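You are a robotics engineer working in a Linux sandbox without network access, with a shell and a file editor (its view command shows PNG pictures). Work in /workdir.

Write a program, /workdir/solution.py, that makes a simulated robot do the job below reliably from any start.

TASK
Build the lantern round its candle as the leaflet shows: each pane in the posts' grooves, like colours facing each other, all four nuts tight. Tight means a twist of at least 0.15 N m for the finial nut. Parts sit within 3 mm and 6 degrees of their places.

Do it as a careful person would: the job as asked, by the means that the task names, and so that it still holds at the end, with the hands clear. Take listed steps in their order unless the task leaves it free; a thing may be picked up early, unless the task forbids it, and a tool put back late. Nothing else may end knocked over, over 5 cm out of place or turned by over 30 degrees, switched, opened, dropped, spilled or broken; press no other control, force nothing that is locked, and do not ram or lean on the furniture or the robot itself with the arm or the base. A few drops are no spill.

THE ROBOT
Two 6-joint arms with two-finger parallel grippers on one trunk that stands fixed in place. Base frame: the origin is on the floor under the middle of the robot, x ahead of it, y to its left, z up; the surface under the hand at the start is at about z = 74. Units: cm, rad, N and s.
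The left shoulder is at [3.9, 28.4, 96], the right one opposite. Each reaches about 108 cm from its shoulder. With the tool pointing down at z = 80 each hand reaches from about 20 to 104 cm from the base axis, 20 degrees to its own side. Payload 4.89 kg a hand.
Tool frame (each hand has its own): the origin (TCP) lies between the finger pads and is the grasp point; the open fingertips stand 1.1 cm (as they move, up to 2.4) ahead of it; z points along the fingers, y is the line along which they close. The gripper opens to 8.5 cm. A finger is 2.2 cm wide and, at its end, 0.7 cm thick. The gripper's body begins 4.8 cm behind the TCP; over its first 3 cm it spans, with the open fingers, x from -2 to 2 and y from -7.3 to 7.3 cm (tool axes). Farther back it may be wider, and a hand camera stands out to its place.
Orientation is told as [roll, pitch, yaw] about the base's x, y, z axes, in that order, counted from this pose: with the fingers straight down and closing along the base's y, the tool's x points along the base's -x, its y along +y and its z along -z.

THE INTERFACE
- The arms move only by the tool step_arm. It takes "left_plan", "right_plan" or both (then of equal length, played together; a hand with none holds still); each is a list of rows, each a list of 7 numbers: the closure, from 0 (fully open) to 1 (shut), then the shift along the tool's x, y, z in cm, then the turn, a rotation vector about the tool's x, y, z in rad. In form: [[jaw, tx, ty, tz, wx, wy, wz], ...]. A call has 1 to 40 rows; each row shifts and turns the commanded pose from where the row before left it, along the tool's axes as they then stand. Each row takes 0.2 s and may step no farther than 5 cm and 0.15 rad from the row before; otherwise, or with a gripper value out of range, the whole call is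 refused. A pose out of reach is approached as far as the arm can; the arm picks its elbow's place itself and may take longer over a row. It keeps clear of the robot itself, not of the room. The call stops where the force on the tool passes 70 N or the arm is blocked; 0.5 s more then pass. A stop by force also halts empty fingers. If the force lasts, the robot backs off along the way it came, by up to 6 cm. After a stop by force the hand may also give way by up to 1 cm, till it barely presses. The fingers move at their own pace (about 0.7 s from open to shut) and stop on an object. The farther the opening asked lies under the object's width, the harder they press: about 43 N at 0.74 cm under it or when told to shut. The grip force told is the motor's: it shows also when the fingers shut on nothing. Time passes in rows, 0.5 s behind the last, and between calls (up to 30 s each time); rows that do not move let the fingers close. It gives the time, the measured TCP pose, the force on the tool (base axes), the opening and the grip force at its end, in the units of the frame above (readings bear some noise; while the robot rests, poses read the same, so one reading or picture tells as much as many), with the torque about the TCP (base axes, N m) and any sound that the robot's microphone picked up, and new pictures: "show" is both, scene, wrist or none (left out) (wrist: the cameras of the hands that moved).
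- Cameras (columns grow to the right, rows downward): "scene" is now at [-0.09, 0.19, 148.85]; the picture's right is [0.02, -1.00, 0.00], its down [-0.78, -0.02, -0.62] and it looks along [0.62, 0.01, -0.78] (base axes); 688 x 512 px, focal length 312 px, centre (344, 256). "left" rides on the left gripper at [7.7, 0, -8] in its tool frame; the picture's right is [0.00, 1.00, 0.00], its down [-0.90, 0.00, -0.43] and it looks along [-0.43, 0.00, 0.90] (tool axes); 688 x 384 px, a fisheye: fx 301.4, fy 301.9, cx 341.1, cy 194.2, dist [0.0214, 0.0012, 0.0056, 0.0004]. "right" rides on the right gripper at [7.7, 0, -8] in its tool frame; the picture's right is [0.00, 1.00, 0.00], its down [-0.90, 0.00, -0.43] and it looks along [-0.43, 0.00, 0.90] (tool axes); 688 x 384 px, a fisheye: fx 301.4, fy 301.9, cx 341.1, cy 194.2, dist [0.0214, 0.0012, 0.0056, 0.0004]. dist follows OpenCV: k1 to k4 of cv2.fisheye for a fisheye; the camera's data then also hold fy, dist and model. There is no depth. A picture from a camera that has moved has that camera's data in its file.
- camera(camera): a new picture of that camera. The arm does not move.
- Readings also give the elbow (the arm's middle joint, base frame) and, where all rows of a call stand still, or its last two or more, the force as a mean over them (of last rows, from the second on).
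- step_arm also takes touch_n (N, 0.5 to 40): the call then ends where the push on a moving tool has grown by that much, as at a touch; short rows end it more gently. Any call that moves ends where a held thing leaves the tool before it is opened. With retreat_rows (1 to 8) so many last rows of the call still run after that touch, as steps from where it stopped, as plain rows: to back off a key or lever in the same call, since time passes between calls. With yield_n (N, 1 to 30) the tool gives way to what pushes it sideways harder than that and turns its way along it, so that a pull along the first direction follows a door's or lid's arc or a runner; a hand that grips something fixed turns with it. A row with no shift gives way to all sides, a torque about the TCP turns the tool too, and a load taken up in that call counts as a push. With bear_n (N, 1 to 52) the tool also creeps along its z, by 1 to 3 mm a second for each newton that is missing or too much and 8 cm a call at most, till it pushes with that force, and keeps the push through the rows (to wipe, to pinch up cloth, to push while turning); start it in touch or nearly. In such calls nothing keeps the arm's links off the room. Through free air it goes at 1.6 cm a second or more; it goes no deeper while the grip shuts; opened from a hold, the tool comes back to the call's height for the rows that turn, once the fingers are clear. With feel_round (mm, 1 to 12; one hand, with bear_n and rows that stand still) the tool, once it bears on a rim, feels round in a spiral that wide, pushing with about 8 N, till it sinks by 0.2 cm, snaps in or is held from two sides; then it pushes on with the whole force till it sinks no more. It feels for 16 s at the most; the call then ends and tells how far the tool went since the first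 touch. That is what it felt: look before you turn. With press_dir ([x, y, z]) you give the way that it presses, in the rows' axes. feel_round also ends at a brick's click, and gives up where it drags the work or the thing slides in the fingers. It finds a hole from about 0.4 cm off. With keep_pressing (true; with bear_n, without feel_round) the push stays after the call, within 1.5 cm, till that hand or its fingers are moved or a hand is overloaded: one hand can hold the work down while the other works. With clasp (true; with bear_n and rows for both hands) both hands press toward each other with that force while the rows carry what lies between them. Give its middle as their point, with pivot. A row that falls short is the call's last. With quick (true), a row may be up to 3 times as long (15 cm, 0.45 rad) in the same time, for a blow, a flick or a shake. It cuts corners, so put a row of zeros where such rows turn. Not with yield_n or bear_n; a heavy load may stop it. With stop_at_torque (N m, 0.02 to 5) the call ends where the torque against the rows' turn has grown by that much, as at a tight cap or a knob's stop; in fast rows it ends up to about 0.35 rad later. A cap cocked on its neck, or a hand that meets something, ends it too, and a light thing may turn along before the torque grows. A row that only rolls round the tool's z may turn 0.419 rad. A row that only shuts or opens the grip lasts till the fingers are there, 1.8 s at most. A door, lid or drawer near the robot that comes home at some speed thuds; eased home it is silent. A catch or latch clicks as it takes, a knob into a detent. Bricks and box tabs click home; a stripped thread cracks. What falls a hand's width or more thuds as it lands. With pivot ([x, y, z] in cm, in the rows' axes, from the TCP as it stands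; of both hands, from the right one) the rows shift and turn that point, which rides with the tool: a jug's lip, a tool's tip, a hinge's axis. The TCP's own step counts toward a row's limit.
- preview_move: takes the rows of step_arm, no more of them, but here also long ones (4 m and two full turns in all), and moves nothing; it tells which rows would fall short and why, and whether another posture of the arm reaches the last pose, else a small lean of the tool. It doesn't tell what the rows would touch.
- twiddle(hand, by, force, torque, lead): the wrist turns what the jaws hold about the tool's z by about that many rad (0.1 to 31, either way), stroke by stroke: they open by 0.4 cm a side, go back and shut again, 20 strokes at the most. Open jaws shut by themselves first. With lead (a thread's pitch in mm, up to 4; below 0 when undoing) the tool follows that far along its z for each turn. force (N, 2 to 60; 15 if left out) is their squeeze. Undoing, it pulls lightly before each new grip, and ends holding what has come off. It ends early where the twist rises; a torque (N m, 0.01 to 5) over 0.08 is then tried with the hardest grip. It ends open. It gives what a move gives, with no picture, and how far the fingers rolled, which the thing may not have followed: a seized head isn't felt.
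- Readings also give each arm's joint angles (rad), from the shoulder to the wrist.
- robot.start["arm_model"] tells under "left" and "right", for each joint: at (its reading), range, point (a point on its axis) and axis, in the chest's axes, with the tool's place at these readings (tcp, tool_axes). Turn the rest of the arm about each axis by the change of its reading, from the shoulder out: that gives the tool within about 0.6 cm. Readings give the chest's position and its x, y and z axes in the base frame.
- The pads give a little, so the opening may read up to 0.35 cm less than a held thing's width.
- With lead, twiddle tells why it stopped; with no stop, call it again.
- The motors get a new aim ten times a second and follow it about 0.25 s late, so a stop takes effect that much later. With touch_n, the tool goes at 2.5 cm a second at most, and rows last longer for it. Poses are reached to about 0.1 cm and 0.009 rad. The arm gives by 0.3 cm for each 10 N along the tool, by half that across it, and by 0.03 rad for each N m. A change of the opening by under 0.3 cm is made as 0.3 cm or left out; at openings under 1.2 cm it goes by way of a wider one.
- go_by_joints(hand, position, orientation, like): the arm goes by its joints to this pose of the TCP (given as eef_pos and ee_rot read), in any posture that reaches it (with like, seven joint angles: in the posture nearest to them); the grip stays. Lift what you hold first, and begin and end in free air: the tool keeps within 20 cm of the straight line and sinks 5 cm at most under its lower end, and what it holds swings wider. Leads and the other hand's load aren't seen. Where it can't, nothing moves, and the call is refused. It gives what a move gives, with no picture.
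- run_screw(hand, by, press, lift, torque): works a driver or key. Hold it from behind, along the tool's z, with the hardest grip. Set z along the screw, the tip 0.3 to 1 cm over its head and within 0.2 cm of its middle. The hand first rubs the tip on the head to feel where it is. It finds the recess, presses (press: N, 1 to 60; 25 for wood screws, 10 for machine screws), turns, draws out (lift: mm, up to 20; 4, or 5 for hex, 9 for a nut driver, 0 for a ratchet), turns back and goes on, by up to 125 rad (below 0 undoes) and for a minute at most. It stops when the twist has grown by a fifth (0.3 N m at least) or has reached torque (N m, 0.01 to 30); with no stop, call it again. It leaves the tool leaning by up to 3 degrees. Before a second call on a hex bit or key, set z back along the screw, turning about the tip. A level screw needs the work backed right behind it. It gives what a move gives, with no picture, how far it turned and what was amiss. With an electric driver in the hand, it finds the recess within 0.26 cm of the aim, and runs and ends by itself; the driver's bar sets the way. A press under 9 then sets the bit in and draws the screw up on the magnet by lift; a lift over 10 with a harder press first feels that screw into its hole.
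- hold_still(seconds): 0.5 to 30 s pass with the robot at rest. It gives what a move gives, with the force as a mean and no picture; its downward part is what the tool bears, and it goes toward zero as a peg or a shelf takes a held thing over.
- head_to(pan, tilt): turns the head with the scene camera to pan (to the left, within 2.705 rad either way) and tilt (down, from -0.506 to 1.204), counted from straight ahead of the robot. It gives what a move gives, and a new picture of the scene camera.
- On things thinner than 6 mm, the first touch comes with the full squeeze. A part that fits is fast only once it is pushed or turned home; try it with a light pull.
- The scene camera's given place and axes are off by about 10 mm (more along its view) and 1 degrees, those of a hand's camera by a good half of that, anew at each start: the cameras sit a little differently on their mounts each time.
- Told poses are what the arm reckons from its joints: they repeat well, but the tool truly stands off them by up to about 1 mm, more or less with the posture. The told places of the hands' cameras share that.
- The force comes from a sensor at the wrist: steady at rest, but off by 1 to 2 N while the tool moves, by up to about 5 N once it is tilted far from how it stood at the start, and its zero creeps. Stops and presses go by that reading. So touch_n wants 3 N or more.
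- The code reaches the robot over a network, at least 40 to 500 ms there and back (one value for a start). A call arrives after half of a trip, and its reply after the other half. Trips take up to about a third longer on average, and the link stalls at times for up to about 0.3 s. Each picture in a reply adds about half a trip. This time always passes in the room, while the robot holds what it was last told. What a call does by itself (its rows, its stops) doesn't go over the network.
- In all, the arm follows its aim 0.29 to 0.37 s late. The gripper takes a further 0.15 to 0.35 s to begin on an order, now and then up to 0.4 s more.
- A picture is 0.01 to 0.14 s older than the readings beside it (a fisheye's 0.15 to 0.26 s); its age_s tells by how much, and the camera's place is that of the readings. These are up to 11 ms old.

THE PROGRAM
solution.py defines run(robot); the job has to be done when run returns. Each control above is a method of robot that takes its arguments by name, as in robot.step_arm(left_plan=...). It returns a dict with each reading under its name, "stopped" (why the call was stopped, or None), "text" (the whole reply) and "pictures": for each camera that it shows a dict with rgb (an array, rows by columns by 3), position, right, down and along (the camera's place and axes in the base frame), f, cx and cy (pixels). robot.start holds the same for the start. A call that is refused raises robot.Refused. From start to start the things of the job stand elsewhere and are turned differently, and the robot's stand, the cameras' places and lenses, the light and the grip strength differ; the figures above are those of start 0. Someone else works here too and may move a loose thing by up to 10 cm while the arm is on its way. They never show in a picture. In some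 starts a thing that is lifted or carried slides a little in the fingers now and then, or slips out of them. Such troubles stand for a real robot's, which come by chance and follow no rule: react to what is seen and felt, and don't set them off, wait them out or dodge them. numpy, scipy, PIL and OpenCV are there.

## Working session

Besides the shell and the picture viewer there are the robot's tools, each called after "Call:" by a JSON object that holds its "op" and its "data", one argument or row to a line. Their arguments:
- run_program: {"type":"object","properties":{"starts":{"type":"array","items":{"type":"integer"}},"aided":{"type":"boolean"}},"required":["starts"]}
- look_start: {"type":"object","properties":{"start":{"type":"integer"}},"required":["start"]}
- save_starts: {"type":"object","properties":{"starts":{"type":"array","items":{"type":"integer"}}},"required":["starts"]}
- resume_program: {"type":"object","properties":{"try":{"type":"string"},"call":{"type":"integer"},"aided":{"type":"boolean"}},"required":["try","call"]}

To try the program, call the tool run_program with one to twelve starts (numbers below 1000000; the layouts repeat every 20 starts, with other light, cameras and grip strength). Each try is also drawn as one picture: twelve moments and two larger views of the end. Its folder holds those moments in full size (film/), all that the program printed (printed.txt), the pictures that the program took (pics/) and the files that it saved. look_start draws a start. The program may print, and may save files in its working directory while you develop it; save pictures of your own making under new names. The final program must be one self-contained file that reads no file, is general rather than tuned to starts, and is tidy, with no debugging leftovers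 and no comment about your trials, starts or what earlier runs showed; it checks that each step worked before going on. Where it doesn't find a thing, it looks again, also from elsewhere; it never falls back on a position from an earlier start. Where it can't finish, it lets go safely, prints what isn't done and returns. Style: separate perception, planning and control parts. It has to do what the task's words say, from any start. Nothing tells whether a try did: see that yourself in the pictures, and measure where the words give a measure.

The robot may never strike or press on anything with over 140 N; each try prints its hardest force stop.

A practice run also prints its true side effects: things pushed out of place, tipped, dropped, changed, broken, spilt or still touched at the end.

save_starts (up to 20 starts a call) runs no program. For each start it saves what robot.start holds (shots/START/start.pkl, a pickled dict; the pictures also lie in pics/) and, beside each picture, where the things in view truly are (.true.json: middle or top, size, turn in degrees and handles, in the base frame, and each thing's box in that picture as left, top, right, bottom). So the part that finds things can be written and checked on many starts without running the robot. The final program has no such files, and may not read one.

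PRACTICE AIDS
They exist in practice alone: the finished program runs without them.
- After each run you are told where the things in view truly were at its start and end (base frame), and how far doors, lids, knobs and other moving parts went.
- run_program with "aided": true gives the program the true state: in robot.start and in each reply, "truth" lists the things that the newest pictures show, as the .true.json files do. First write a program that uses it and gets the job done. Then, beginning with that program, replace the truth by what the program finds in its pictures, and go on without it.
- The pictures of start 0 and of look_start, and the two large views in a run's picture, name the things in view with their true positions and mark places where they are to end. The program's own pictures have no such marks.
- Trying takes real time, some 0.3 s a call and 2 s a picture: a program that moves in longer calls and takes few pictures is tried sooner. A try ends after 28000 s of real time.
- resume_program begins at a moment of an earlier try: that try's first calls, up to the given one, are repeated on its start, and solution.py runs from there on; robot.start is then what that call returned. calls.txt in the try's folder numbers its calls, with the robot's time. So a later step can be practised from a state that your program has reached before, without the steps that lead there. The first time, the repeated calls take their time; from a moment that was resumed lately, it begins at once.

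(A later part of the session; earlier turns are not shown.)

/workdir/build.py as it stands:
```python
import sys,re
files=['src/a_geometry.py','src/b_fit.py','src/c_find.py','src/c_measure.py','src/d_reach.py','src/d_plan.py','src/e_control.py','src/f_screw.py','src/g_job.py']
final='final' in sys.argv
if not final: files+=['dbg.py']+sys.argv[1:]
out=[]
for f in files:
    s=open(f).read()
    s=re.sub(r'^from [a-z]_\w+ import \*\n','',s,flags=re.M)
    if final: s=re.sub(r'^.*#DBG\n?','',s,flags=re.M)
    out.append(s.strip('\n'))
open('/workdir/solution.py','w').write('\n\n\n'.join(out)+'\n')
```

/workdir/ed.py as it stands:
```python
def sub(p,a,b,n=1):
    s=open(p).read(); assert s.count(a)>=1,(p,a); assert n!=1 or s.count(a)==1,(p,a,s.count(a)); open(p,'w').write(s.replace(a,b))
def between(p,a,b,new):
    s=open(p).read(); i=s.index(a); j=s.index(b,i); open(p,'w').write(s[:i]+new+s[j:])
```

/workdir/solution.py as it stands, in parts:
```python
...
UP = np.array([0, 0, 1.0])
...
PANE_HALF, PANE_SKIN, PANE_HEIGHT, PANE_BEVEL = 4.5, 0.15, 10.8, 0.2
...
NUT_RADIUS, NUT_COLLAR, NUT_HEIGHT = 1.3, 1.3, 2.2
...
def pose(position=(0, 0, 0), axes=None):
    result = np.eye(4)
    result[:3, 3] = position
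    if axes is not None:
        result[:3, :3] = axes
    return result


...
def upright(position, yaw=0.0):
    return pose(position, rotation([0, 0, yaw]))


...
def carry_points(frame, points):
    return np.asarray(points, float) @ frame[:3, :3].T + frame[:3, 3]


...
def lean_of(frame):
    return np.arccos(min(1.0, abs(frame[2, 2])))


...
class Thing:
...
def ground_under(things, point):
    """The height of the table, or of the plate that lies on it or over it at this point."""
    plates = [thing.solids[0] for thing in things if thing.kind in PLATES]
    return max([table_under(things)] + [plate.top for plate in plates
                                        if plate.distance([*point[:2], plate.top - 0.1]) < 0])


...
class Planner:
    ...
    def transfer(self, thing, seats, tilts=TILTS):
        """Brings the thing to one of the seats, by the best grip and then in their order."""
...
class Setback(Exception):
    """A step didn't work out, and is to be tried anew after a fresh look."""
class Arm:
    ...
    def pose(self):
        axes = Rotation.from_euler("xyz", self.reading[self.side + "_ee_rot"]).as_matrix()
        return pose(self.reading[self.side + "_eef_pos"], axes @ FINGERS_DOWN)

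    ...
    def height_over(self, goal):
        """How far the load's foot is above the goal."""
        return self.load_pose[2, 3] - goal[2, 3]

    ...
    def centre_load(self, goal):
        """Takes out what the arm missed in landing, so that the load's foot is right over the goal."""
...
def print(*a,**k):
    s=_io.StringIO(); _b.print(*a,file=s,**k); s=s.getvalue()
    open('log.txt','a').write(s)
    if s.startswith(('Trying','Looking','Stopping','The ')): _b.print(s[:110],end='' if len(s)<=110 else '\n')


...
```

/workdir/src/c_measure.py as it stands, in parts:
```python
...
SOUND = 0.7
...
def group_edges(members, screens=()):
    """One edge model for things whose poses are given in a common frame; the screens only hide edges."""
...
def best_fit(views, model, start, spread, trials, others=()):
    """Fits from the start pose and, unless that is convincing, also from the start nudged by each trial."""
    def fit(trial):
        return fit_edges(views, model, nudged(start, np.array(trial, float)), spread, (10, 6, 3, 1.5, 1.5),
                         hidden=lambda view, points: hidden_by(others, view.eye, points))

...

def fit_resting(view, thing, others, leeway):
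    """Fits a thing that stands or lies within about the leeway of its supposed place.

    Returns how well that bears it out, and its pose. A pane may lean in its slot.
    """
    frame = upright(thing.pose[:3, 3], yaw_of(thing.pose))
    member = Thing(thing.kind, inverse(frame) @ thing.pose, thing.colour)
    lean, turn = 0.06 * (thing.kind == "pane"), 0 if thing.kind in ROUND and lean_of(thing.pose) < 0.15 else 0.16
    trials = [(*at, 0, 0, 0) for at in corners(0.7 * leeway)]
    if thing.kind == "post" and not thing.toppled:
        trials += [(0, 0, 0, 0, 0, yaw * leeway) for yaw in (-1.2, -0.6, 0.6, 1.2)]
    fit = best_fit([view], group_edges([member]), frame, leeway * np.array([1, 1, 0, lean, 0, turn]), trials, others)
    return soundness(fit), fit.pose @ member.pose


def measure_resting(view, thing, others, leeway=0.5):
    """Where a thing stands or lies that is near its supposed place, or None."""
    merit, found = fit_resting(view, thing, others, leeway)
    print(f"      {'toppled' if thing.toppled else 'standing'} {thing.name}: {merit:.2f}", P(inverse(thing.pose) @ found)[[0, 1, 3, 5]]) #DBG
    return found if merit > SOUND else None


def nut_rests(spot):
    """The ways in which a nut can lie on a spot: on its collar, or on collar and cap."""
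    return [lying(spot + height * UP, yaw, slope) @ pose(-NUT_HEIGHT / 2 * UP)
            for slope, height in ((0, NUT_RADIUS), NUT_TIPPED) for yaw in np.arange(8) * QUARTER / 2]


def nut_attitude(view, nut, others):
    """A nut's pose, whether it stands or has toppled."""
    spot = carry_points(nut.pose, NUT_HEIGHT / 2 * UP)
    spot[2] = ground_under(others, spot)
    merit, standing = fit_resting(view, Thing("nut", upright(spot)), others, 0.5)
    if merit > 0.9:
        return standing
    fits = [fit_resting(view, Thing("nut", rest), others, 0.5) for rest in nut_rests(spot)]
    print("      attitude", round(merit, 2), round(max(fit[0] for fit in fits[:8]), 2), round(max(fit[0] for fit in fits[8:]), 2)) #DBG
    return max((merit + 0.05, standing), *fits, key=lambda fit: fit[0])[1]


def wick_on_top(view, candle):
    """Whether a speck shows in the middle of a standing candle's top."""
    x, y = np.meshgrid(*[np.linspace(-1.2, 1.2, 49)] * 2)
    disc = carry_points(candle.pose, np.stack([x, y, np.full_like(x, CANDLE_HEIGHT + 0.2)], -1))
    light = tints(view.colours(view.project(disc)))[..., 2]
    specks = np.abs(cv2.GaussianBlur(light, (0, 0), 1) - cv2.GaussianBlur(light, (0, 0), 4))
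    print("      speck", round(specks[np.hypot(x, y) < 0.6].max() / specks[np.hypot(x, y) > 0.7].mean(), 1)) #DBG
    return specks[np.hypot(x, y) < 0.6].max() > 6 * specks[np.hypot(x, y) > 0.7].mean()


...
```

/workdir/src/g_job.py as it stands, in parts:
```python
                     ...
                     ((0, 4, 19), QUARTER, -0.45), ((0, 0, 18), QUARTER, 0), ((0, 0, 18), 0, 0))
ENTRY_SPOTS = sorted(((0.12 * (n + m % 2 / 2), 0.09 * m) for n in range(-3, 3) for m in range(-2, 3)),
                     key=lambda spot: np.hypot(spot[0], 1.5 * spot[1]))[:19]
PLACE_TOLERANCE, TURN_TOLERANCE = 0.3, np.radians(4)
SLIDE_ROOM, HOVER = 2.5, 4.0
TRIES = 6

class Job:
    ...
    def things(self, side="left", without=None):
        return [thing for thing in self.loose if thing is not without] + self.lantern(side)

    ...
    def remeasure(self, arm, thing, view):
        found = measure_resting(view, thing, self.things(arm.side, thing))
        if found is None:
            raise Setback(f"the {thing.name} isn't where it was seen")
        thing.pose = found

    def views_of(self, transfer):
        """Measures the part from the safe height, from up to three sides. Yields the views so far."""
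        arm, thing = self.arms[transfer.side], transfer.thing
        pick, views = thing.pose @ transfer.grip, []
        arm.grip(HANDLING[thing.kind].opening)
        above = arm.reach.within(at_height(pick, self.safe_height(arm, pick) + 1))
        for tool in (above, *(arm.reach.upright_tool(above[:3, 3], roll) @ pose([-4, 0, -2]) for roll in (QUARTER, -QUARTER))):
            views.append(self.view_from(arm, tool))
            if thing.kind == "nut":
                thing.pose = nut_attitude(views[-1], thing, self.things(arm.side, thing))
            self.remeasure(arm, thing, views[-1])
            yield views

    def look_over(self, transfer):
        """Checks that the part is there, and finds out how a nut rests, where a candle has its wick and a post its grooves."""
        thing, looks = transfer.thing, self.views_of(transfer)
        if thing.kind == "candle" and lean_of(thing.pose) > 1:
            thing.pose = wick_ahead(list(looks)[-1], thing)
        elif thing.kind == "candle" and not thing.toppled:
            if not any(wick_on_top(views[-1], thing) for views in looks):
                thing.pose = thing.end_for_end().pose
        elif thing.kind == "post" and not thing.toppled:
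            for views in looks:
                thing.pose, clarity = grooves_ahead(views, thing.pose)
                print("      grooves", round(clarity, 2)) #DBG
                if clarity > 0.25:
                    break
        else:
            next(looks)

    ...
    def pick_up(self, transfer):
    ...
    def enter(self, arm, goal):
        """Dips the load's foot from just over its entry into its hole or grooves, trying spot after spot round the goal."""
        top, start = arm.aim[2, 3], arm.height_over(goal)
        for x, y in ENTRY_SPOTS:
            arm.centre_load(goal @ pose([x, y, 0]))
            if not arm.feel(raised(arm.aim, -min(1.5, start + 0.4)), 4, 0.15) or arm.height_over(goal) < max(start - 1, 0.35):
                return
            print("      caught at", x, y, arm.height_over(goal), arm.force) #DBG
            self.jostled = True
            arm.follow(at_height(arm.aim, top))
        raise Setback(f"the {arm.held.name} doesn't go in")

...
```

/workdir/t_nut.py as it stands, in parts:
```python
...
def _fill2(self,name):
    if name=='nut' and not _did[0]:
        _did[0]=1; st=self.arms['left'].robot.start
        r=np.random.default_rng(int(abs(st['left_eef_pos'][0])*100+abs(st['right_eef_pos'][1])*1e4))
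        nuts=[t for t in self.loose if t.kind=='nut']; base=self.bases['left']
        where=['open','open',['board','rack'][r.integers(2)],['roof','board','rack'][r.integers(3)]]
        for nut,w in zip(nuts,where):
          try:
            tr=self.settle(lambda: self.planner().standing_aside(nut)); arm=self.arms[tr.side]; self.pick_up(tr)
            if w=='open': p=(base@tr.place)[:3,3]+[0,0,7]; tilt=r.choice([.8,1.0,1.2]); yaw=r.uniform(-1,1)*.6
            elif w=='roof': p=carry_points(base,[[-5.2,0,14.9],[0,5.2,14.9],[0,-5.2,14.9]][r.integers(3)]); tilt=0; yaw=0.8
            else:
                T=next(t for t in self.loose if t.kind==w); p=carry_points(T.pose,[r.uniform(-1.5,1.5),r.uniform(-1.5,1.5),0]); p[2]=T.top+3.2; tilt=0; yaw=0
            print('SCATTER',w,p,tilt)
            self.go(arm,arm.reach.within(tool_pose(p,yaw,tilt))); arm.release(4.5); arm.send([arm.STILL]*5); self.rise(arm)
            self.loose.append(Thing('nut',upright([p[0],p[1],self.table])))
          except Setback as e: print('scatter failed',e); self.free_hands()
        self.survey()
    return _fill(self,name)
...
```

```bash
cd /workdir && python3 - <<'E'
from ed import *
p='src/c_measure.py'
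sub(p,'def fit_resting(view, thing','def fit_resting(views, thing')
sub(p,'best_fit([view], group_edges([member])','best_fit(views, group_edges([member])')
sub(p,'merit, found = fit_resting(view, thing, others, leeway)','merit, found = fit_resting([view], thing, others, leeway)')
between(p,'def nut_attitude','def wick_on_top','''def nut_attitude(views, nut, others):
    """A nut's pose, whether it stands or has toppled, or None. Unless it plainly stands, that takes three views."""
    spot = carry_points(nut.pose, NUT_HEIGHT / 2 * UP)
    spot[2] = ground_under(others, spot)
    merit, standing = fit_resting(views, Thing("nut", upright(spot)), others, 0.5)
    print("      nut stands", round(merit, 2)) #DBG
    if merit > 0.9:
        return standing
    if len(views) < 3:
        return None
    fits = [fit_resting(views, Thing("nut", rest), others, 0.5) for rest in nut_rests(spot)]
    print("      attitude", round(merit, 2), round(max(fit[0] for fit in fits[:8]), 2), round(max(fit[0] for fit in fits[8:]), 2)) #DBG
    merit, found = max((merit + 0.05, standing), *fits, key=lambda fit: fit[0])
    return found if merit > SOUND else None


''')
p='src/g_job.py'
between(p,'ENTRY_SPOTS =','PLACE_TOLERANCE','''# Where a part is tried that doesn't go in at once, as x, y and turn. A pane's two ends each seek their own groove.
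HOLE_SPOTS = sorted(((0.12 * (n + m % 2 / 2), 0.1 * m, 0) for n, m in product(range(-3, 4), repeat=2)),
                    key=lambda spot: np.hypot(*spot[:2]))[:19]
GROOVE_SPOTS = sorted(((0, 0.05 * (n + m), 0.05 * (n - m) / PANE_HALF) for n, m in product(range(-3, 4), repeat=2)),
                      key=lambda spot: np.hypot(spot[1], 1.6 * PANE_HALF * spot[2]))[:27]
''')
sub(p,'''        for x, y in ENTRY_SPOTS:
            arm.centre_load(goal @ pose([x, y, 0]))''','''        for x, y, turn in GROOVE_SPOTS if arm.held.kind == "pane" else HOLE_SPOTS:
            arm.centre_load(goal @ upright([x, y, 0], turn))''')
sub(p,'print("      caught at", x, y, arm.height_over(goal), arm.force)','print("      caught at", np.round([x, y, turn * 4.5, arm.height_over(goal)], 2))')
sub(p,'''        """Measures the part from the safe height, from up to three sides. Yields the views so far."""''','''        """Looks at the part from the safe height, from up to three sides. Yields the views so far."""''')
sub(p,'''            if thing.kind == "nut":
                thing.pose = nut_attitude(views[-1], thing, self.things(arm.side, thing))
            self.remeasure(arm, thing, views[-1])
''','''            if thing.kind != "nut":
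                self.remeasure(arm, thing, views[-1])
''')
sub(p,'''        if thing.kind == "candle" and lean_of(thing.pose) > 1:''','''        if thing.kind == "nut":
            poses = (nut_attitude(views, thing, self.things(transfer.side, thing)) for views in looks)
            found = next((found for found in poses if found is not None), None)
            if found is None:
                raise Setback("the nut isn't where it was seen")
            thing.pose = found
        elif thing.kind == "candle" and lean_of(thing.pose) > 1:''')
sub(p,'TRIES = 6','TRIES = 8')
sub('t_nut.py',"; arm=self.arms[tr.side]; self.pick_up(tr)","\n            if tr is None: continue\n            arm=self.arms[tr.side]; self.pick_up(tr)")
E
python3 build.py t_nut.py && python3 -c "
import solution as s, numpy as np
print(np.round(np.array(s.GROOVE_SPOTS)*[1,1,4.5],2)[:,1:].tolist()); print(np.round(s.HOLE_SPOTS,2)[:,:2].tolist())"; cat t_drop.py; grep -h "attitude" runs/026*/log.txt
```

```text
[[0.0, 0.0], [-0.05, -0.05], [-0.05, 0.05], [0.05, -0.05], [0.05, 0.05], [-0.1, 0.0], [0.1, 0.0], [0.0, -0.1], [0.0, 0.1], [-0.15, -0.05], [-0.15, 0.05], [0.15, -0.05], [0.15, 0.05], [-0.1, -0.1], [-0.1, 0.1], [0.1, -0.1], [0.1, 0.1], [-0.2, 0.0], [0.2, 0.0], [-0.05, -0.15], [0.05, -0.15], [-0.05, 0.15], [0.05, 0.15], [-0.2, -0.1], [-0.2, 0.1], [0.2, -0.1], [0.2, 0.1]]
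[[0.0, 0.0], [-0.06, -0.1], [-0.06, 0.1], [0.06, -0.1], [0.06, 0.1], [-0.12, 0.0], [0.12, 0.0], [0.0, -0.2], [0.0, 0.2], [-0.18, -0.1], [-0.18, 0.1], [0.18, -0.1], [0.18, 0.1], [-0.12, -0.2], [-0.12, 0.2], [0.12, -0.2], [0.12, 0.2], [-0.24, 0.0], [0.24, 0.0]]
# practice hook: lets parts fall or sit shallow on purpose
DROP={'candle':[1],'post':[1,4]}; SHALLOW={'candle':[2,3,4,5],'post':[3,6,7,8]}; END='amber pane'
_rng=[None]; _picks=Counter()
_take=Job.take
def _take2(self,arm,thing,grip):
    if _rng[0] is None: _rng[0]=np.random.default_rng(int(abs(arm.robot.start['left_eef_pos'][0])*100+abs(arm.robot.start['right_eef_pos'][1])*1e4))
    r=_rng[0]; d=0
    if not thing.toppled:
        _picks[thing.kind]+=1
        if _picks[thing.kind] in SHALLOW.get(thing.kind,()): d=r.choice([0.5,1.2,2.3,3.0]); print('SHALLOW',d)
    _take(self,arm,thing,raised(grip,d))
    arm.held.pose=pose(d*inverse(grip)[:3,2])@arm.held.pose
    if not thing.toppled and _picks[thing.kind] in DROP.get(thing.kind,()): arm._drop=r.integers(6,22); print('DROP at row',arm._drop)
Job.take=_take2
_send=Arm.send
def _send2(self,rows,**o):
    n=getattr(self,'_drop',None)
    if n is None or not self.held: return _send(self,rows,**o)
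    if n>=len(rows): self._drop-=len(rows); return _send(self,rows,**o)
    self._drop=None; j=1-(self.opening+1.0)/8.5
    plan=[[1.0 if k<n else j,*map(float,row)] for k,row in enumerate(rows[:n+5])]
    self.reading=self.robot.step_arm(**{self.side+'_plan':plan}); print('DROPPED at',self.pose[:3,3])
    self.aim=self.pose
    return _send(self,[self.STILL])
Arm.send=_send2
_fill=Job.fill
def _fill2(self,name):
    if name==END: raise robot_Refused[0]('test over')
    return _fill(self,name)
Job.fill=_fill2
robot_Refused=[None]; _run=run
def run(robot):
    robot_Refused[0]=robot.Refused; _run(robot)
   [view 112 t=1250 views_of]      attitude 0.88 0.84 0.85
   [view 115 t=1408 views_of]      attitude 0.56 0.91 0.67
   [view 122 t=1618 views_of]      attitude 0.79 0.89 0.85
   [view 90 t=850 views_of]      attitude 0.79 0.7 0.7
   [view 112 t=1301 views_of]      attitude 0.69 0.88 0.83
   [view 116 t=1367 views_of]      attitude 0.71 0.89 0.82
   [view 120 t=1433 views_of]      attitude 0.83 0.89 0.79
   [view 124 t=1504 views_of]      attitude 0.75 0.89 0.82
   [view 128 t=1568 views_of]      attitude 0.79 0.89 0.85
   [view 132 t=1630 views_of]      attitude 0.79 0.89 0.81
   [view 136 t=1696 views_of]      attitude 0.69 0.89 0.8
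   [view 152 t=1820 views_of]      attitude 0.75 0.91 0.7
   [view 159 t=2037 views_of]      attitude 0.56 0.94 0.65
   [view 163 t=2105 views_of]      attitude 0.73 0.89 0.81
   [view 167 t=2162 views_of]      attitude 0.85 0.89 0.82
   [view 181 t=2243 views_of]      attitude 0.63 0.85 0.65
   [view 185 t=2324 views_of]      attitude 0.79 0.89 0.82
   [view 189 t=2403 views_of]      attitude 0.75 0.89 0.82
   [view 193 t=2481 views_of]      attitude 0.67 0.89 0.85
   [view 197 t=2557 views_of]      attitude 0.83 0.89 0.82
   [view 201 t=2628 views_of]      attitude 0.81 0.89 0.79
   [view 205 t=2695 views_of]      attitude 0.81 0.89 0.79
   [view 221 t=2809 views_of]      attitude 0.6 0.96 0.62
   [view 225 t=2870 views_of]      attitude 0.81 0.89 0.82
   [view 229 t=2930 views_of]      attitude 0.69 0.89 0.81
   [view 233 t=2987 views_of]      attitude 0.71 0.89 0.82
   [view 237 t=3046 views_of]      attitude 0.79 0.89 0.76
   [view 241 t=3102 views_of]      attitude 0.81 0.89 0.81
   [view 245 t=3159 views_of]      attitude 0.79 0.88 0.81
   [view 261 t=3272 views_of]      attitude 0.56 0.98 0.62
   [view 265 t=3321 views_of]      attitude 0.69 0.89 0.84
   [view 269 t=3368 views_of]      attitude 0.79 0.89 0.77
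   [view 273 t=3416 views_of]      attitude 0.71 0.89 0.79
   [view 277 t=3462 views_of]      attitude 0.79 0.89 0.8
   [view 281 t=3512 views_of]      attitude 0.81 0.89 0.82
   [view 285 t=3559 views_of]      attitude 0.83 0.89 0.81
   [view 301 t=3665 views_of]      attitude 0.6 0.88 0.64
   [view 305 t=3728 views_of]      attitude 0.77 0.89 0.82
   [view 309 t=3794 views_of]      attitude 0.85 0.89 0.82
   [view 323 t=3868 views_of]      attitude 0.6 0.98 0.64
   [view 327 t=3926 views_of]      attitude 0.87 0.91 0.82
   [view 102 t=1046 views_of]      attitude 0.88 0.78 0.84
   [view 111 t=1524 views_of]      attitude 0.63 0.91 0.59
   [view 104 t=1138 views_of]      attitude 0.65 0.73 0.76
```

```bash
cd /workdir && python3 - <<'E'
from ed import *
sub('src/c_measure.py','    if merit > 0.9:\n        return standing','    if merit > 0.94:\n        return standing')
E
python3 build.py t_nut.py && python3 -c "import solution"
```

```text
(no output)
```

Call:
{"op": "run_program", "data": {
  "starts": [25,3,26,17]
}}

```text
start 25: the program ran to its end; ended at 1842 s after 850 calls; force stops 0; side effects: none; picture: runs/028_start25/film.png
truly, at the start (base frame, cm): lantern candle middle [60.3, -8.4, 76.9], turned 133.0 degrees; grooved post middle [81.6, 25.6, 80.9], turned -77.0 degrees; grooved post middle [83.0, 19.2, 80.9], turned -77.0 degrees; grooved post middle [88.0, 27.1, 80.9], turned -77.0 degrees; grooved post middle [89.5, 20.7, 80.9], turned -77.0 degrees; amber pane middle [77.5, -18.8, 80.2], turned 29.0 degrees; violet pane middle [83.2, -29.3, 80.2], turned 29.0 degrees; amber pane middle [79.4, -22.3, 80.2], turned 29.0 degrees; violet pane middle [81.3, -25.8, 80.2], turned 29.0 degrees; lantern roof middle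 [57.1, 20.1, 76.1], turned 68.0 degrees; finial nut middle [71.8, 14.3, 75.1], turned 36.0 degrees; finial nut middle [51.6, -5.4, 75.1], turned -148.0 degrees; finial nut middle [89.0, -4.6, 75.1], turned 45.0 degrees; finial nut middle [66.6, -34.6, 75.1], turned -114.0 degrees; pane rack middle [80.3, -24.0, 75.7], turned -61.0 degrees; lantern base middle [76.0, -2.5, 80.7], turned -90.0 degrees
truly, at the end (base frame, cm): grooved post middle [81.1, -7.7, 80.7], turned 90.0 degrees; grooved post middle [70.7, -7.8, 80.7], turned 0.0 degrees; grooved post middle [70.8, 2.7, 80.7], turned -90.0 degrees; grooved post middle [81.3, 2.7, 80.7], turned 179.0 degrees; amber pane middle [70.7, -2.5, 80.6], turned 90.0 degrees; violet pane middle [75.9, -7.8, 80.6], turned 0.0 degrees; lantern roof middle [76.0, -2.5, 88.3], turned 90.0 degrees; finial nut middle [81.2, -7.7, 87.6], turned -156.0 degrees; finial nut middle [81.2, 2.7, 87.6], turned 60.0 degrees; finial nut middle [70.8, -7.7, 87.6], turned -39.0 degrees; finial nut middle [70.8, 2.7, 87.6], turned 111.0 degrees
Looking again: the nut isn't where it was seen.
The lantern is built, and its four nuts are tight.

start 3: the program ran to its end; ended at 1814 s after 755 calls; force stops 0; side effects: none; picture: runs/028_start3/film.png
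truly, at the start (base frame, cm): lantern candle middle [56.4, -2.1, 76.9], turned 109.0 degrees; grooved post middle [72.4, 22.3, 80.9], turned -61.0 degrees; grooved post middle [75.6, 16.5, 80.9], turned -61.0 degrees; grooved post middle [78.1, 25.5, 80.9], turned -61.0 degrees; grooved post middle [81.4, 19.8, 80.9], turned -61.0 degrees; amber pane middle [83.6, -14.8, 80.2], turned 4.0 degrees; violet pane middle [84.4, -26.7, 80.2], turned 4.0 degrees; amber pane middle [83.9, -18.7, 80.2], turned 4.0 degrees; violet pane middle [84.1, -22.7, 80.2], turned 4.0 degrees; lantern roof middle [54.0, 12.1, 76.1], turned 97.0 degrees; finial nut middle [63.3, -11.4, 75.1], turned 150.0 degrees; finial nut middle [71.0, -15.7, 75.1], turned 100.0 degrees; finial nut middle [66.0, -24.1, 75.1], turned 55.0 degrees; finial nut middle [56.9, -23.5, 75.1], turned -170.0 degrees; pane rack middle [84.0, -20.7, 75.7], turned -86.0 degrees; peg board middle [76.9, 21.0, 75.5], turned -61.0 degrees
truly, at the end (base frame, cm): grooved post middle [81.2, -7.7, 80.7], turned 90.0 degrees; grooved post middle [70.9, -7.8, 80.7], turned 0.0 degrees; grooved post middle [70.9, 2.7, 80.7], turned -90.0 degrees; grooved post middle [81.3, 2.7, 80.7], turned 179.0 degrees; amber pane middle [70.9, -2.6, 80.6], turned 90.0 degrees; violet pane middle [76.0, 2.7, 80.6], turned -1.0 degrees; violet pane middle [76.0, -7.7, 80.6], turned 0.0 degrees; lantern roof middle [76.1, -2.6, 88.3], turned 90.0 degrees; finial nut middle [81.2, -7.7, 87.6], turned 15.0 degrees; finial nut middle [70.8, 2.7, 87.6], turned 38.0 degrees; finial nut middle [70.8, -7.7, 87.6], turned -55.0 degrees; finial nut middle [81.2, 2.7, 87.6], turned 77.0 degrees
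The lantern is built, and its four nuts are tight.

start 26: the program ran to its end; ended at 2038 s after 880 calls; force stops 0; side effects: none; picture: runs/028_start26/film.png
truly, at the start (base frame, cm): lantern candle middle [58.6, -24.5, 76.9], turned 6.0 degrees; grooved post middle [63.1, 26.4, 80.9], turned -86.0 degrees; grooved post middle [63.5, 19.8, 80.9], turned -86.0 degrees; grooved post middle [69.7, 26.9, 80.9], turned -86.0 degrees; grooved post middle [70.1, 20.3, 80.9], turned -86.0 degrees; amber pane middle [71.7, -15.5, 80.2], turned 26.0 degrees; violet pane middle [76.9, -26.3, 80.2], turned 26.0 degrees; amber pane middle [73.4, -19.1, 80.2], turned 26.0 degrees; violet pane middle [75.1, -22.7, 80.2], turned 26.0 degrees; lantern roof middle [45.2, 5.6, 76.1], turned -57.0 degrees; finial nut middle [57.8, -12.6, 75.1], turned -169.0 degrees; finial nut middle [77.9, -2.5, 75.1], turned -19.0 degrees; finial nut middle [61.3, -30.0, 75.1], turned -8.0 degrees; finial nut middle [42.4, -24.0, 75.1], turned 103.0 degrees; peg board middle [66.6, 23.3, 75.5], turned -86.0 degrees; lantern base middle [66.0, 2.5, 80.7], turned -90.0 degrees
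truly, at the end (base frame, cm): grooved post middle [71.2, -2.7, 80.7], turned 90.0 degrees; grooved post middle [60.7, -2.7, 80.7], turned 0.0 degrees; grooved post middle [60.8, 7.7, 80.7], turned -90.0 degrees; grooved post middle [71.2, 7.7, 80.7], turned -180.0 degrees; amber pane middle [60.7, 2.5, 80.6], turned 90.0 degrees; violet pane middle [65.9, 7.7, 80.6], turned 0.0 degrees; violet pane middle [65.9, -2.7, 80.6], turned 0.0 degrees; lantern roof middle [66.0, 2.5, 88.3], turned -90.0 degrees; finial nut middle [60.8, 7.7, 87.6], turned 105.0 degrees; finial nut middle [71.2, 7.7, 87.6], turned -60.0 degrees; finial nut middle [71.1, -2.7, 87.6], turned 164.0 degrees; finial nut middle [60.7, -2.7, 87.6], turned 176.0 degrees
Looking again: the nut left the right hand.
Looking again: the nut left the left hand.
Looking again: the nut left the right hand.
The lantern is built, and its four nuts are tight.

start 17: the program ran to its end; ended at 2120 s after 919 calls; force stops 0; side effects: none; picture: runs/028_start17/film.png
truly, at the start (base frame, cm): lantern candle middle [70.7, -10.7, 76.9], turned 5.0 degrees; grooved post middle [72.1, 30.8, 80.9], turned -58.0 degrees; grooved post middle [75.5, 25.2, 80.9], turned -58.0 degrees; grooved post middle [77.7, 34.3, 80.9], turned -58.0 degrees; grooved post middle [81.1, 28.7, 80.9], turned -58.0 degrees; amber pane middle [82.9, -4.1, 80.2], turned -8.0 degrees; violet pane middle [81.2, -16.0, 80.2], turned -8.0 degrees; amber pane middle [82.4, -8.1, 80.2], turned -8.0 degrees; violet pane middle [81.8, -12.0, 80.2], turned -8.0 degrees; lantern roof middle [48.9, 17.3, 76.1], turned -110.0 degrees; finial nut middle [85.4, 10.4, 75.1], turned 73.0 degrees; finial nut middle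 [44.1, -20.7, 75.1], turned -52.0 degrees; finial nut middle [50.7, -16.7, 75.1], turned -117.0 degrees; finial nut middle [60.0, -11.5, 75.1], turned -44.0 degrees; peg board middle [76.6, 29.8, 75.5], turned -58.0 degrees; lantern base middle [71.0, 7.5, 80.7], turned -90.0 degrees
truly, at the end (base frame, cm): grooved post middle [76.2, 2.2, 80.7], turned 89.0 degrees; grooved post middle [65.8, 2.2, 80.7], turned -1.0 degrees; grooved post middle [65.9, 12.8, 80.7], turned -91.0 degrees; violet pane middle [71.0, 2.2, 80.6], turned -1.0 degrees; amber pane middle [65.9, 7.5, 80.6], turned -91.0 degrees; lantern roof middle [71.1, 7.4, 88.3], turned -91.0 degrees; finial nut middle [65.8, 2.3, 87.6], turned -163.0 degrees; finial nut middle [76.3, 12.6, 87.6], turned -94.0 degrees; finial nut middle [76.2, 2.2, 87.6], turned 147.0 degrees; finial nut middle [65.9, 12.7, 87.6], turned -54.0 degrees
Looking again: the roof isn't where it was seen.
Looking again: the nut isn't where it was seen.
The lantern is built, and its four nuts are tight.
```

```bash
cd /workdir; for s in 25 3 26 17; do echo == $s; grep -E "caught at|SCATTER|scatter|nut from|attitude|nut stands|Looking" runs/028_start$s/log.txt | sed -e 's/ \+/ /g' -e 's/\[view [0-9]* t=[0-9]* views_of\]//g' | tr '\n' ';' | sed -e 's/; t=/\n t=/g' -e 's/nut stands/s/g' | cut -c1-260; echo; done
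```

```text
== 25
 caught at [ 0. 0. 0. 10.98]; caught at [ 0. -0.05 -0.05 11.01]; caught at [ 0. -0.05 0.05 10.96]; caught at [ 0. 0. 0. 10.98]; caught at [ 0. -0.05 -0.05 11.01];  s 1.0;scatter failed the nut isn't where it was seen;  s 1.0;SCATTER open [ 59. -24.25 81.029] 1
 t=971.2 right nut from [ 82.183 -24.173] yaw -1.31 tilt 0.0 to [ 5.2 5.2 12.5];  s 1.0
 t=1128.5 left nut from [74.786 16.331] yaw -0.0 tilt 0.0 to [-5.2 -5.2 12.5];  s 0.71;  s 0.75;  s 0.73; attitude 0.73 0.65 1.0
 t=1292.9 right nut from [ 57.078 -24.662] yaw 2.07 tilt 1.57 to [-19.098 -23.136 1.3 ];  s 1.0
 t=1362.2 right nut from [ 56.432 -25.341] yaw -1.57 tilt 0.0 to [-5.2 5.2 12.5];Looking again: the nut isn't where it was seen.;  s 0.6;  s 0.58;  s 0.65; attitude 0.65 0.91 0.67
 t=1456.3 right nut from [ 56.476 -25.654] yaw -1.56 tilt 0.79 to [-18.851 -22.535 0. ];  s 1.0
 t=1501.7 right nut from [ 56.945 -24.81 ] yaw -1.57 tilt 0.0 to [-5.2 5.2 12.5];  s 1.0
 t=1680.2 left nut from [79.35 10.053] yaw -1.57 tilt 0.0 to [ 5.2 -5.2 12.5];

== 3
 caught at [ 0. 0. 0. 11.01];  s 1.0;SCATTER open [ 54.5 -12.75 81.036] 1.2;  s 1.0;SCATTER open [53. -1.25 81.036] 0.8;  s 1.0;SCATTER rack [ 83.327 -22.21 80.624] 0;  s 1.0;SCATTER rack [ 84.764 -20.061 80.624] 0;scatter failed the right hand fell short of i
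 t=1076.1 right nut from [ 84.923 -19.965] yaw -1.83 tilt 0.0 to [ 5.2 5.2 12.5];  s 0.92;  s 0.88;  s 0.92; attitude 0.92 0.61 0.67
 t=1242.3 right nut from [ 83.096 -22.526] yaw -1.57 tilt 0.0 to [-5.2 -5.2 12.5];  s 1.0
 t=1420.2 right nut from [55.846 -2.668] yaw 1.05 tilt 0.0 to [-5.2 5.2 12.5];  s 0.65;  s 0.66;  s 0.65; attitude 0.65 0.88 0.62
 t=1583.0 right nut from [ 50.804 -15.154] yaw 0.89 tilt 0.79 to [-25.833 -12.709 0. ];  s 1.0
 t=1643.9 right nut from [ 50.16 -15.335] yaw -2.36 tilt 0.0 to [ 5.2 -5.2 12.5];

== 26
  s 1.0
 t=187.8 right nut from [77.902 -2.471] yaw -0.79 tilt 0.0 to [-19.995 -16.533 0. ];Looking again: the nut left the right hand.;  s 1.0
 t=284.0 right nut from [77.39 -3.539] yaw 0.52 tilt 0.0 to [-18.745 -14.034 0. ];  s 1.0;SCATTER open [ 56.75 -25.75 81.044] 1.2;scatter failed the right hand was stopped: stopped in row 29 (right hand): the arm was blocked (forearm on something outside); the
 t=1132.0 right nut from [ 72.891 -20.766] yaw -0.0 tilt 0.0 to [ 5.2 5.2 12.5];  s 1.0
 t=1310.6 left nut from [66.28 22.978] yaw -0.0 tilt 0.0 to [-5.2 -5.2 12.5];  s 1.0
 t=1462.3 right nut from [ 56.064 -25.434] yaw -0.0 tilt 0.0 to [-5.2 5.2 12.5];  s 0.65;  s 0.71;  s 0.65; attitude 0.65 0.62 0.99
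 t=1457.5 left nut from [ 50.929 -32.871] yaw -0.32 tilt 1.57 to [-15.528 -33.605 1.3 ];Looking again: the nut left the left hand.;  s 0.73;  s 0.62;  s 0.6; attitude 0.6 0.86 0.65
 t=1740.2 right nut from [ 45.921 -31.046] yaw -0.57 tilt 0.79 to [-20.529 -34.247 0. ];  s 1.0
 t=1790.9 right nut from [ 45.34 -31.729] yaw -2.09 tilt 0.0 to [ 5.2 -5.2 12.5];Looking again: the nut left the right hand.;  s 1.0
 t=1884.4 right nut from [ 45.219 -31.713] yaw -0.0 tilt 0.0 to [ 5.2 -5.2 12.5];

== 17
Looking again: the roof isn't where it was seen.; caught at [0. 0. 0. 1.21]; caught at [-0.06 -0.1 0. 1.25]; caught at [-0.06 0.1 0. 1.24];  s 1.0;SCATTER open [ 49.5 -11.5 80.96] 1.2;scatter failed the right hand was stopped: stopped in row 28 (right hand): t
 t=1183.6 left nut from [67.619 23.97 ] yaw 0.79 tilt 0.0 to [ 5.2 5.2 12.5];  s 0.8;  s 0.87;  s 0.89; attitude 0.89 0.46 0.54
 t=1361.8 left nut from [65.683 7.543] yaw -2.88 tilt 0.0 to [-5.2 -5.2 12.5];  s 0.92;  s 0.86;  s 0.78; attitude 0.78 0.61 0.98
 t=1536.7 right nut from [58.617 -8.572] yaw 1.55 tilt 1.57 to [-12.422 -23.85 1.3 ];  s 1.0
 t=1611.0 right nut from [ 58.225 -15.854] yaw -1.57 tilt 0.0 to [-5.2 5.2 12.5];Looking again: the nut isn't where it was seen.;  s 0.58;  s 0.55;  s 0.62; attitude 0.62 0.87 0.64
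 t=1712.0 right nut from [ 58.194 -16.244] yaw -1.56 tilt 0.79 to [-13.669 -24.507 0. ];  s 1.0
 t=1759.8 right nut from [ 57.24 -16.784] yaw -1.57 tilt 0.0 to [-5.2 5.2 12.5];  s 0.69;  s 0.68;  s 0.69; attitude 0.69 0.9 0.69
 t=1918.9 right nut from [ 46.879 -15.78 ] yaw -1.54 tilt 0.79 to [-23.927 -23.063 0. ];  s 1.0
 t=1963.4 right nut from [ 47.044 -15.286] yaw -1.57 tilt 0.0 to [ 5.2 -5.2 12.5];
```

```bash
cd /workdir && python3 - <<'E'
from ed import *
sub('src/c_measure.py','    if merit > 0.94:\n        return standing','    if merit > 0.94 and not nut.toppled:\n        return standing')
E
python3 build.py t_drop.py && python3 -c "import solution"; grep -n "roof" -A2 runs/028_start17/log.txt | grep -v "^[0-9]*-pane\|stock" | cut -c1-200 | tail -32
```

```text
--
6:roof 0.78
7-rack 0.6
8-posts [0.92, 0.62, 0.73, 0.94]
--
11-   [view 24 t=139 views_of]      standing candle: 0.95 [0.041 0.017 0.    0.   ]
12-      speck 37.3
--
106:   [view 81 t=777 views_of]      standing roof: 1.00 [0.048 0.261 0.    0.01 ]
107:   t=777.1 left roof from [48.888 17.226] yaw -0.36 tilt 0.0 to [ 0.   0.  12.2]
108:   [view 82 t=781 pick_up]      standing roof: 0.30 [-1.05   0.278  0.    -0.025]
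109:Looking again: the roof isn't where it was seen.
110-      resurvey 0.786871023713129 [ 0.008 -0.001  0.     0.     0.     0.002]
111-board 0.8
112:roof 0.79
113-rack 0.75
114-posts [0.0, 0.0, 0.0, 0.0]
--
117:   [view 95 t=855 views_of]      standing roof: 1.00 [-0.151  0.12   0.    -0.016]
118:   t=854.8 left roof from [50.402 23.916] yaw -0.38 tilt 0.0 to [ 0.   0.  12.2]
119:   [view 96 t=861 pick_up]      standing roof: 1.00 [ 0.032 -0.015  0.     0.001]
120:   [view 97 t=874 hover]      held roof: 0.90 0.07
121-      lantern: 102 0.88 [0.051 0.009 0.003]
122-      caught at [0.   0.   0.   1.21]
--
126:   [view 101 t=919 confirm]      standing roof: 0.82 [ 0.04  -0.05   0.     0.003]
127-      seated [ 0.04  -0.05   0.003]
128-   [view 102 t=934 views_of]      nut stands 1.0
--
143:SCATTER roof [65.805  7.495 88.86 ] 0
144-scatter failed the left hand fell short of its aim
145-      resurvey 0.86083984375 [ 0.053 -0.043  0.     0.     0.     0.001]
```

Call:
{"op": "run_program", "data": {
  "starts": [2,7,12,19]
}}

```text
start 2: the program ran to its end; ended at 986 s after 378 calls; force stops 0; side effects: ln candle was dropped, not set down; ln post0 was dropped, not set down; ln post2 was dropped, not set down; picture: runs/029_start2/film.png
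truly, at the start (base frame, cm): lantern candle middle [52.8, 16.5, 76.9], turned 7.0 degrees; grooved post middle [73.6, 34.0, 80.9], turned -108.0 degrees; grooved post middle [71.5, 27.7, 80.9], turned -108.0 degrees; grooved post middle [79.9, 31.9, 80.9], turned -108.0 degrees; grooved post middle [77.8, 25.6, 80.9], turned -108.0 degrees; amber pane middle [75.4, -3.3, 80.2], turned 16.0 degrees; violet pane middle [78.8, -14.8, 80.2], turned 16.0 degrees; amber pane middle [76.5, -7.2, 80.2], turned 16.0 degrees; violet pane middle [77.7, -11.0, 80.2], turned 16.0 degrees; lantern roof middle [49.4, 31.4, 76.1], turned -133.0 degrees; finial nut middle [60.6, 18.2, 75.1], turned 79.0 degrees; finial nut middle [87.3, -8.4, 75.1], turned 3.0 degrees; finial nut middle [82.8, 3.9, 75.1], turned 102.0 degrees; finial nut middle [82.4, 15.2, 75.1], turned 27.0 degrees; pane rack middle [77.1, -9.1, 75.7], turned -74.0 degrees; lantern base middle [71.0, 12.5, 80.7], turned -90.0 degrees
truly, at the end (base frame, cm): lantern candle middle [71.0, 12.6, 78.1], turned 7.0 degrees; grooved post middle [76.2, 7.2, 80.7], turned 90.0 degrees; grooved post middle [65.8, 7.2, 80.7], turned 0.0 degrees; grooved post middle [65.9, 17.7, 80.7], turned -90.0 degrees; grooved post middle [76.2, 17.6, 80.7], turned 180.0 degrees; amber pane middle [75.4, -3.3, 80.2], turned 16.0 degrees; violet pane middle [78.8, -14.8, 80.2], turned 16.0 degrees; amber pane middle [76.5, -7.2, 80.2], turned 16.0 degrees; violet pane middle [77.7, -11.0, 80.2], turned 16.0 degrees; lantern roof middle [49.4, 31.4, 76.1], turned -133.0 degrees; finial nut middle [47.2, 12.7, 75.1], turned 67.0 degrees; finial nut middle [82.8, 3.9, 75.1], turned 102.0 degrees; finial nut middle [62.2, -8.8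, 75.1], turned -92.0 degrees
Looking again: the post left the left hand.
Looking again: the post left the left hand.
Stopping: test over. Not done: amber pane, amber pane, violet pane, violet pane, roof, nut, nut, nut, nut.

start 7: the program ran to its end; ended at 1442 s after 511 calls; force stops 0; side effects: none; picture: runs/029_start7/film.png
truly, at the start (base frame, cm): lantern candle middle [83.1, -27.1, 76.9], turned -35.0 degrees; grooved post middle [82.1, 40.6, 80.9], turned -96.0 degrees; grooved post middle [81.4, 34.0, 80.9], turned -96.0 degrees; grooved post middle [88.6, 40.0, 80.9], turned -96.0 degrees; grooved post middle [88.0, 33.4, 80.9], turned -96.0 degrees; amber pane middle [81.1, -0.5, 80.2], turned -5.0 degrees; violet pane middle [80.0, -12.4, 80.2], turned -5.0 degrees; amber pane middle [80.7, -4.5, 80.2], turned -5.0 degrees; violet pane middle [80.3, -8.5, 80.2], turned -5.0 degrees; lantern roof middle [60.2, 35.1, 76.1], turned -37.0 degrees; finial nut middle [71.4, -14.2, 75.1], turned 128.0 degrees; finial nut middle [59.6, -23.5, 75.1], turned -97.0 degrees; finial nut middle [65.9, -0.8, 75.1], turned -48.0 degrees; finial nut middle [61.8, -14.9, 75.1], turned -92.0 degrees; pane rack middle [80.5, -6.5, 75.7], turned -95.0 degrees; lantern base middle [76.0, 12.5, 80.7], turned -90.0 degrees
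truly, at the end (base frame, cm): lantern candle middle [75.8, 12.4, 78.1], turned -35.0 degrees; grooved post middle [71.2, 13.0, 76.5], turned -26.0 degrees; grooved post middle [80.8, 7.0, 80.7], turned 88.0 degrees; grooved post middle [70.7, 17.7, 80.7], turned -92.0 degrees; grooved post middle [81.1, 17.3, 80.7], turned 178.0 degrees; amber pane middle [81.1, -0.5, 80.2], turned -5.0 degrees; violet pane middle [80.0, -12.4, 80.2], turned -5.0 degrees; amber pane middle [80.7, -4.5, 80.2], turned -5.0 degrees; violet pane middle [80.3, -8.5, 80.2], turned -5.0 degrees; lantern roof middle [60.2, 35.1, 76.1], turned -37.0 degrees; finial nut middle [71.4, -14.2, 75.1], turned 128.0 degrees; finial nut middle [59.6, -23.5, 75.1], turned -97.0 degrees; finial nut middle [65.9, -0.8, 75.1], turned -48.0 degrees; finial nut middle [61.8, -14.9, 75.1], turned -92.0 degrees
Looking again: the post left the left hand.
Looking again: the post left the left hand.
Looking again: something is in the way of the post.
Looking again: no hand can get at the post.
Looking again: no hand can get at the post.
Looking again: no hand can get at the post.
Looking again: no hand can get at the post.
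Looking again: no hand can get at the post.
Looking again: no hand can get at the post.
Stopping: no hand can get at the post. Not done: post, amber pane, amber pane, violet pane, violet pane, roof,

start 12: the program ran to its end; ended at 616 s after 283 calls; force stops 0; side effects: ln post1 was dropped, not set down; ln candle was dropped, not set down; ln post3 was dropped, not set down; picture: runs/029_start12/film.png
truly, at the start (base frame, cm): lantern candle middle [59.4, -15.5, 76.9], turned -15.0 degrees; grooved post middle [65.3, 19.3, 80.9], turned -81.0 degrees; grooved post middle [66.3, 12.8, 80.9], turned -81.0 degrees; grooved post middle [71.8, 20.3, 80.9], turned -81.0 degrees; grooved post middle [72.9, 13.8, 80.9], turned -81.0 degrees; amber pane middle [75.4, -21.6, 80.2], turned -5.0 degrees; violet pane middle [74.3, -33.5, 80.2], turned -5.0 degrees; amber pane middle [75.0, -25.6, 80.2], turned -5.0 degrees; violet pane middle [74.6, -29.5, 80.2], turned -5.0 degrees; lantern roof middle [39.7, 13.6, 76.1], turned 131.0 degrees; finial nut middle [53.4, -5.5, 75.1], turned 75.0 degrees; finial nut middle [54.9, -24.4, 75.1], turned 132.0 degrees; finial nut middle [76.4, -5.3, 75.1], turned 99.0 degrees; finial nut middle [75.6, -38.8, 75.1], turned 88.0 degrees; pane rack middle [74.8, -27.5, 75.7], turned -95.0 degrees; peg board middle [69.1, 16.6, 75.5], turned -81.0 degrees
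truly, at the end (base frame, cm): lantern candle middle [64.2, -5.9, 78.6], turned -39.0 degrees; grooved post middle [71.2, -7.7, 80.7], turned 90.0 degrees; grooved post middle [60.7, -7.7, 80.7], turned 0.0 degrees; grooved post middle [60.9, 2.7, 80.7], turned -90.0 degrees; grooved post middle [71.2, 2.7, 80.7], turned -180.0 degrees; amber pane middle [75.4, -21.6, 80.2], turned -5.0 degrees; violet pane middle [74.3, -33.5, 80.2], turned -5.0 degrees; amber pane middle [75.0, -25.6, 80.2], turned -5.0 degrees; violet pane middle [74.6, -29.5, 80.2], turned -5.0 degrees; lantern roof middle [39.7, 13.6, 76.1], turned 131.0 degrees; finial nut middle [53.4, -5.5, 75.1], turned 75.0 degrees; finial nut middle [54.9, -24.4, 75.1], turned 132.0 degrees; finial nut middle [47.5, -16.2, 75.1], turned -22.0 degrees; finial nut middle [75.6, -38.8, 75.1], turned 88.0 degrees
Looking again: the post left the left hand.
Looking again: the post left the left hand.
Stopping: test over. Not done: amber pane, amber pane, violet pane, violet pane, roof, nut, nut, nut, nut.

start 19: the program ran to its end; ended at 729 s after 341 calls; force stops 0; side effects: none; picture: runs/029_start19/film.png
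truly, at the start (base frame, cm): lantern candle middle [85.2, -5.7, 76.9], turned 114.0 degrees; grooved post middle [79.0, 27.3, 80.9], turned -89.0 degrees; grooved post middle [79.1, 20.7, 80.9], turned -89.0 degrees; grooved post middle [85.6, 27.4, 80.9], turned -89.0 degrees; grooved post middle [85.7, 20.8, 80.9], turned -89.0 degrees; amber pane middle [74.0, -5.7, 80.2], turned 0.0 degrees; violet pane middle [74.1, -17.7, 80.2], turned 0.0 degrees; amber pane middle [74.0, -9.7, 80.2], turned 0.0 degrees; violet pane middle [74.1, -13.7, 80.2], turned 0.0 degrees; lantern roof middle [59.4, 34.8, 76.1], turned 80.0 degrees; finial nut middle [56.9, -17.6, 75.1], turned 170.0 degrees; finial nut middle [58.3, 17.5, 75.1], turned 6.0 degrees; finial nut middle [49.8, 0.8, 75.1], turned -2.0 degrees; finial nut middle [58.2, 11.9, 75.1], turned 24.0 degrees; pane rack middle [74.0, -11.7, 75.7], turned -90.0 degrees; lantern base middle [71.0, 7.5, 80.7], turned -90.0 degrees
truly, at the end (base frame, cm): lantern candle middle [84.7, -6.4, 76.9], turned 114.0 degrees; grooved post middle [79.0, 27.3, 80.9], turned -89.0 degrees; grooved post middle [79.1, 20.7, 80.9], turned -89.0 degrees; grooved post middle [85.6, 27.4, 80.9], turned -89.0 degrees; grooved post middle [85.7, 20.8, 80.9], turned -89.0 degrees; amber pane middle [74.0, -5.7, 80.2], turned 0.0 degrees; violet pane middle [74.1, -17.7, 80.2], turned 0.0 degrees; amber pane middle [74.0, -9.7, 80.2], turned 0.0 degrees; violet pane middle [74.1, -13.7, 80.2], turned 0.0 degrees; lantern roof middle [59.4, 34.8, 76.1], turned 80.0 degrees; finial nut middle [56.9, -17.6, 75.1], turned 170.0 degrees; finial nut middle [58.3, 17.5, 75.1], turned 6.0 degrees; finial nut middle [49.8, 0.8, 75.1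], turned -2.0 degrees; finial nut middle [58.2, 11.9, 75.1], turned 24.0 degrees
Looking again: the candle left the right hand.
Looking again: the candle isn't where it was seen.
Looking again: the candle isn't where it was seen.
Looking again: the candle isn't where it was seen.
Looking again: the candle isn't where it was seen.
Looking again: the candle isn't where it was seen.
Looking again: the candle isn't where it was seen.
Stopping: the candle isn't where it was seen. Not done: candle, post, post, post, post, amber pane, amber pane
```

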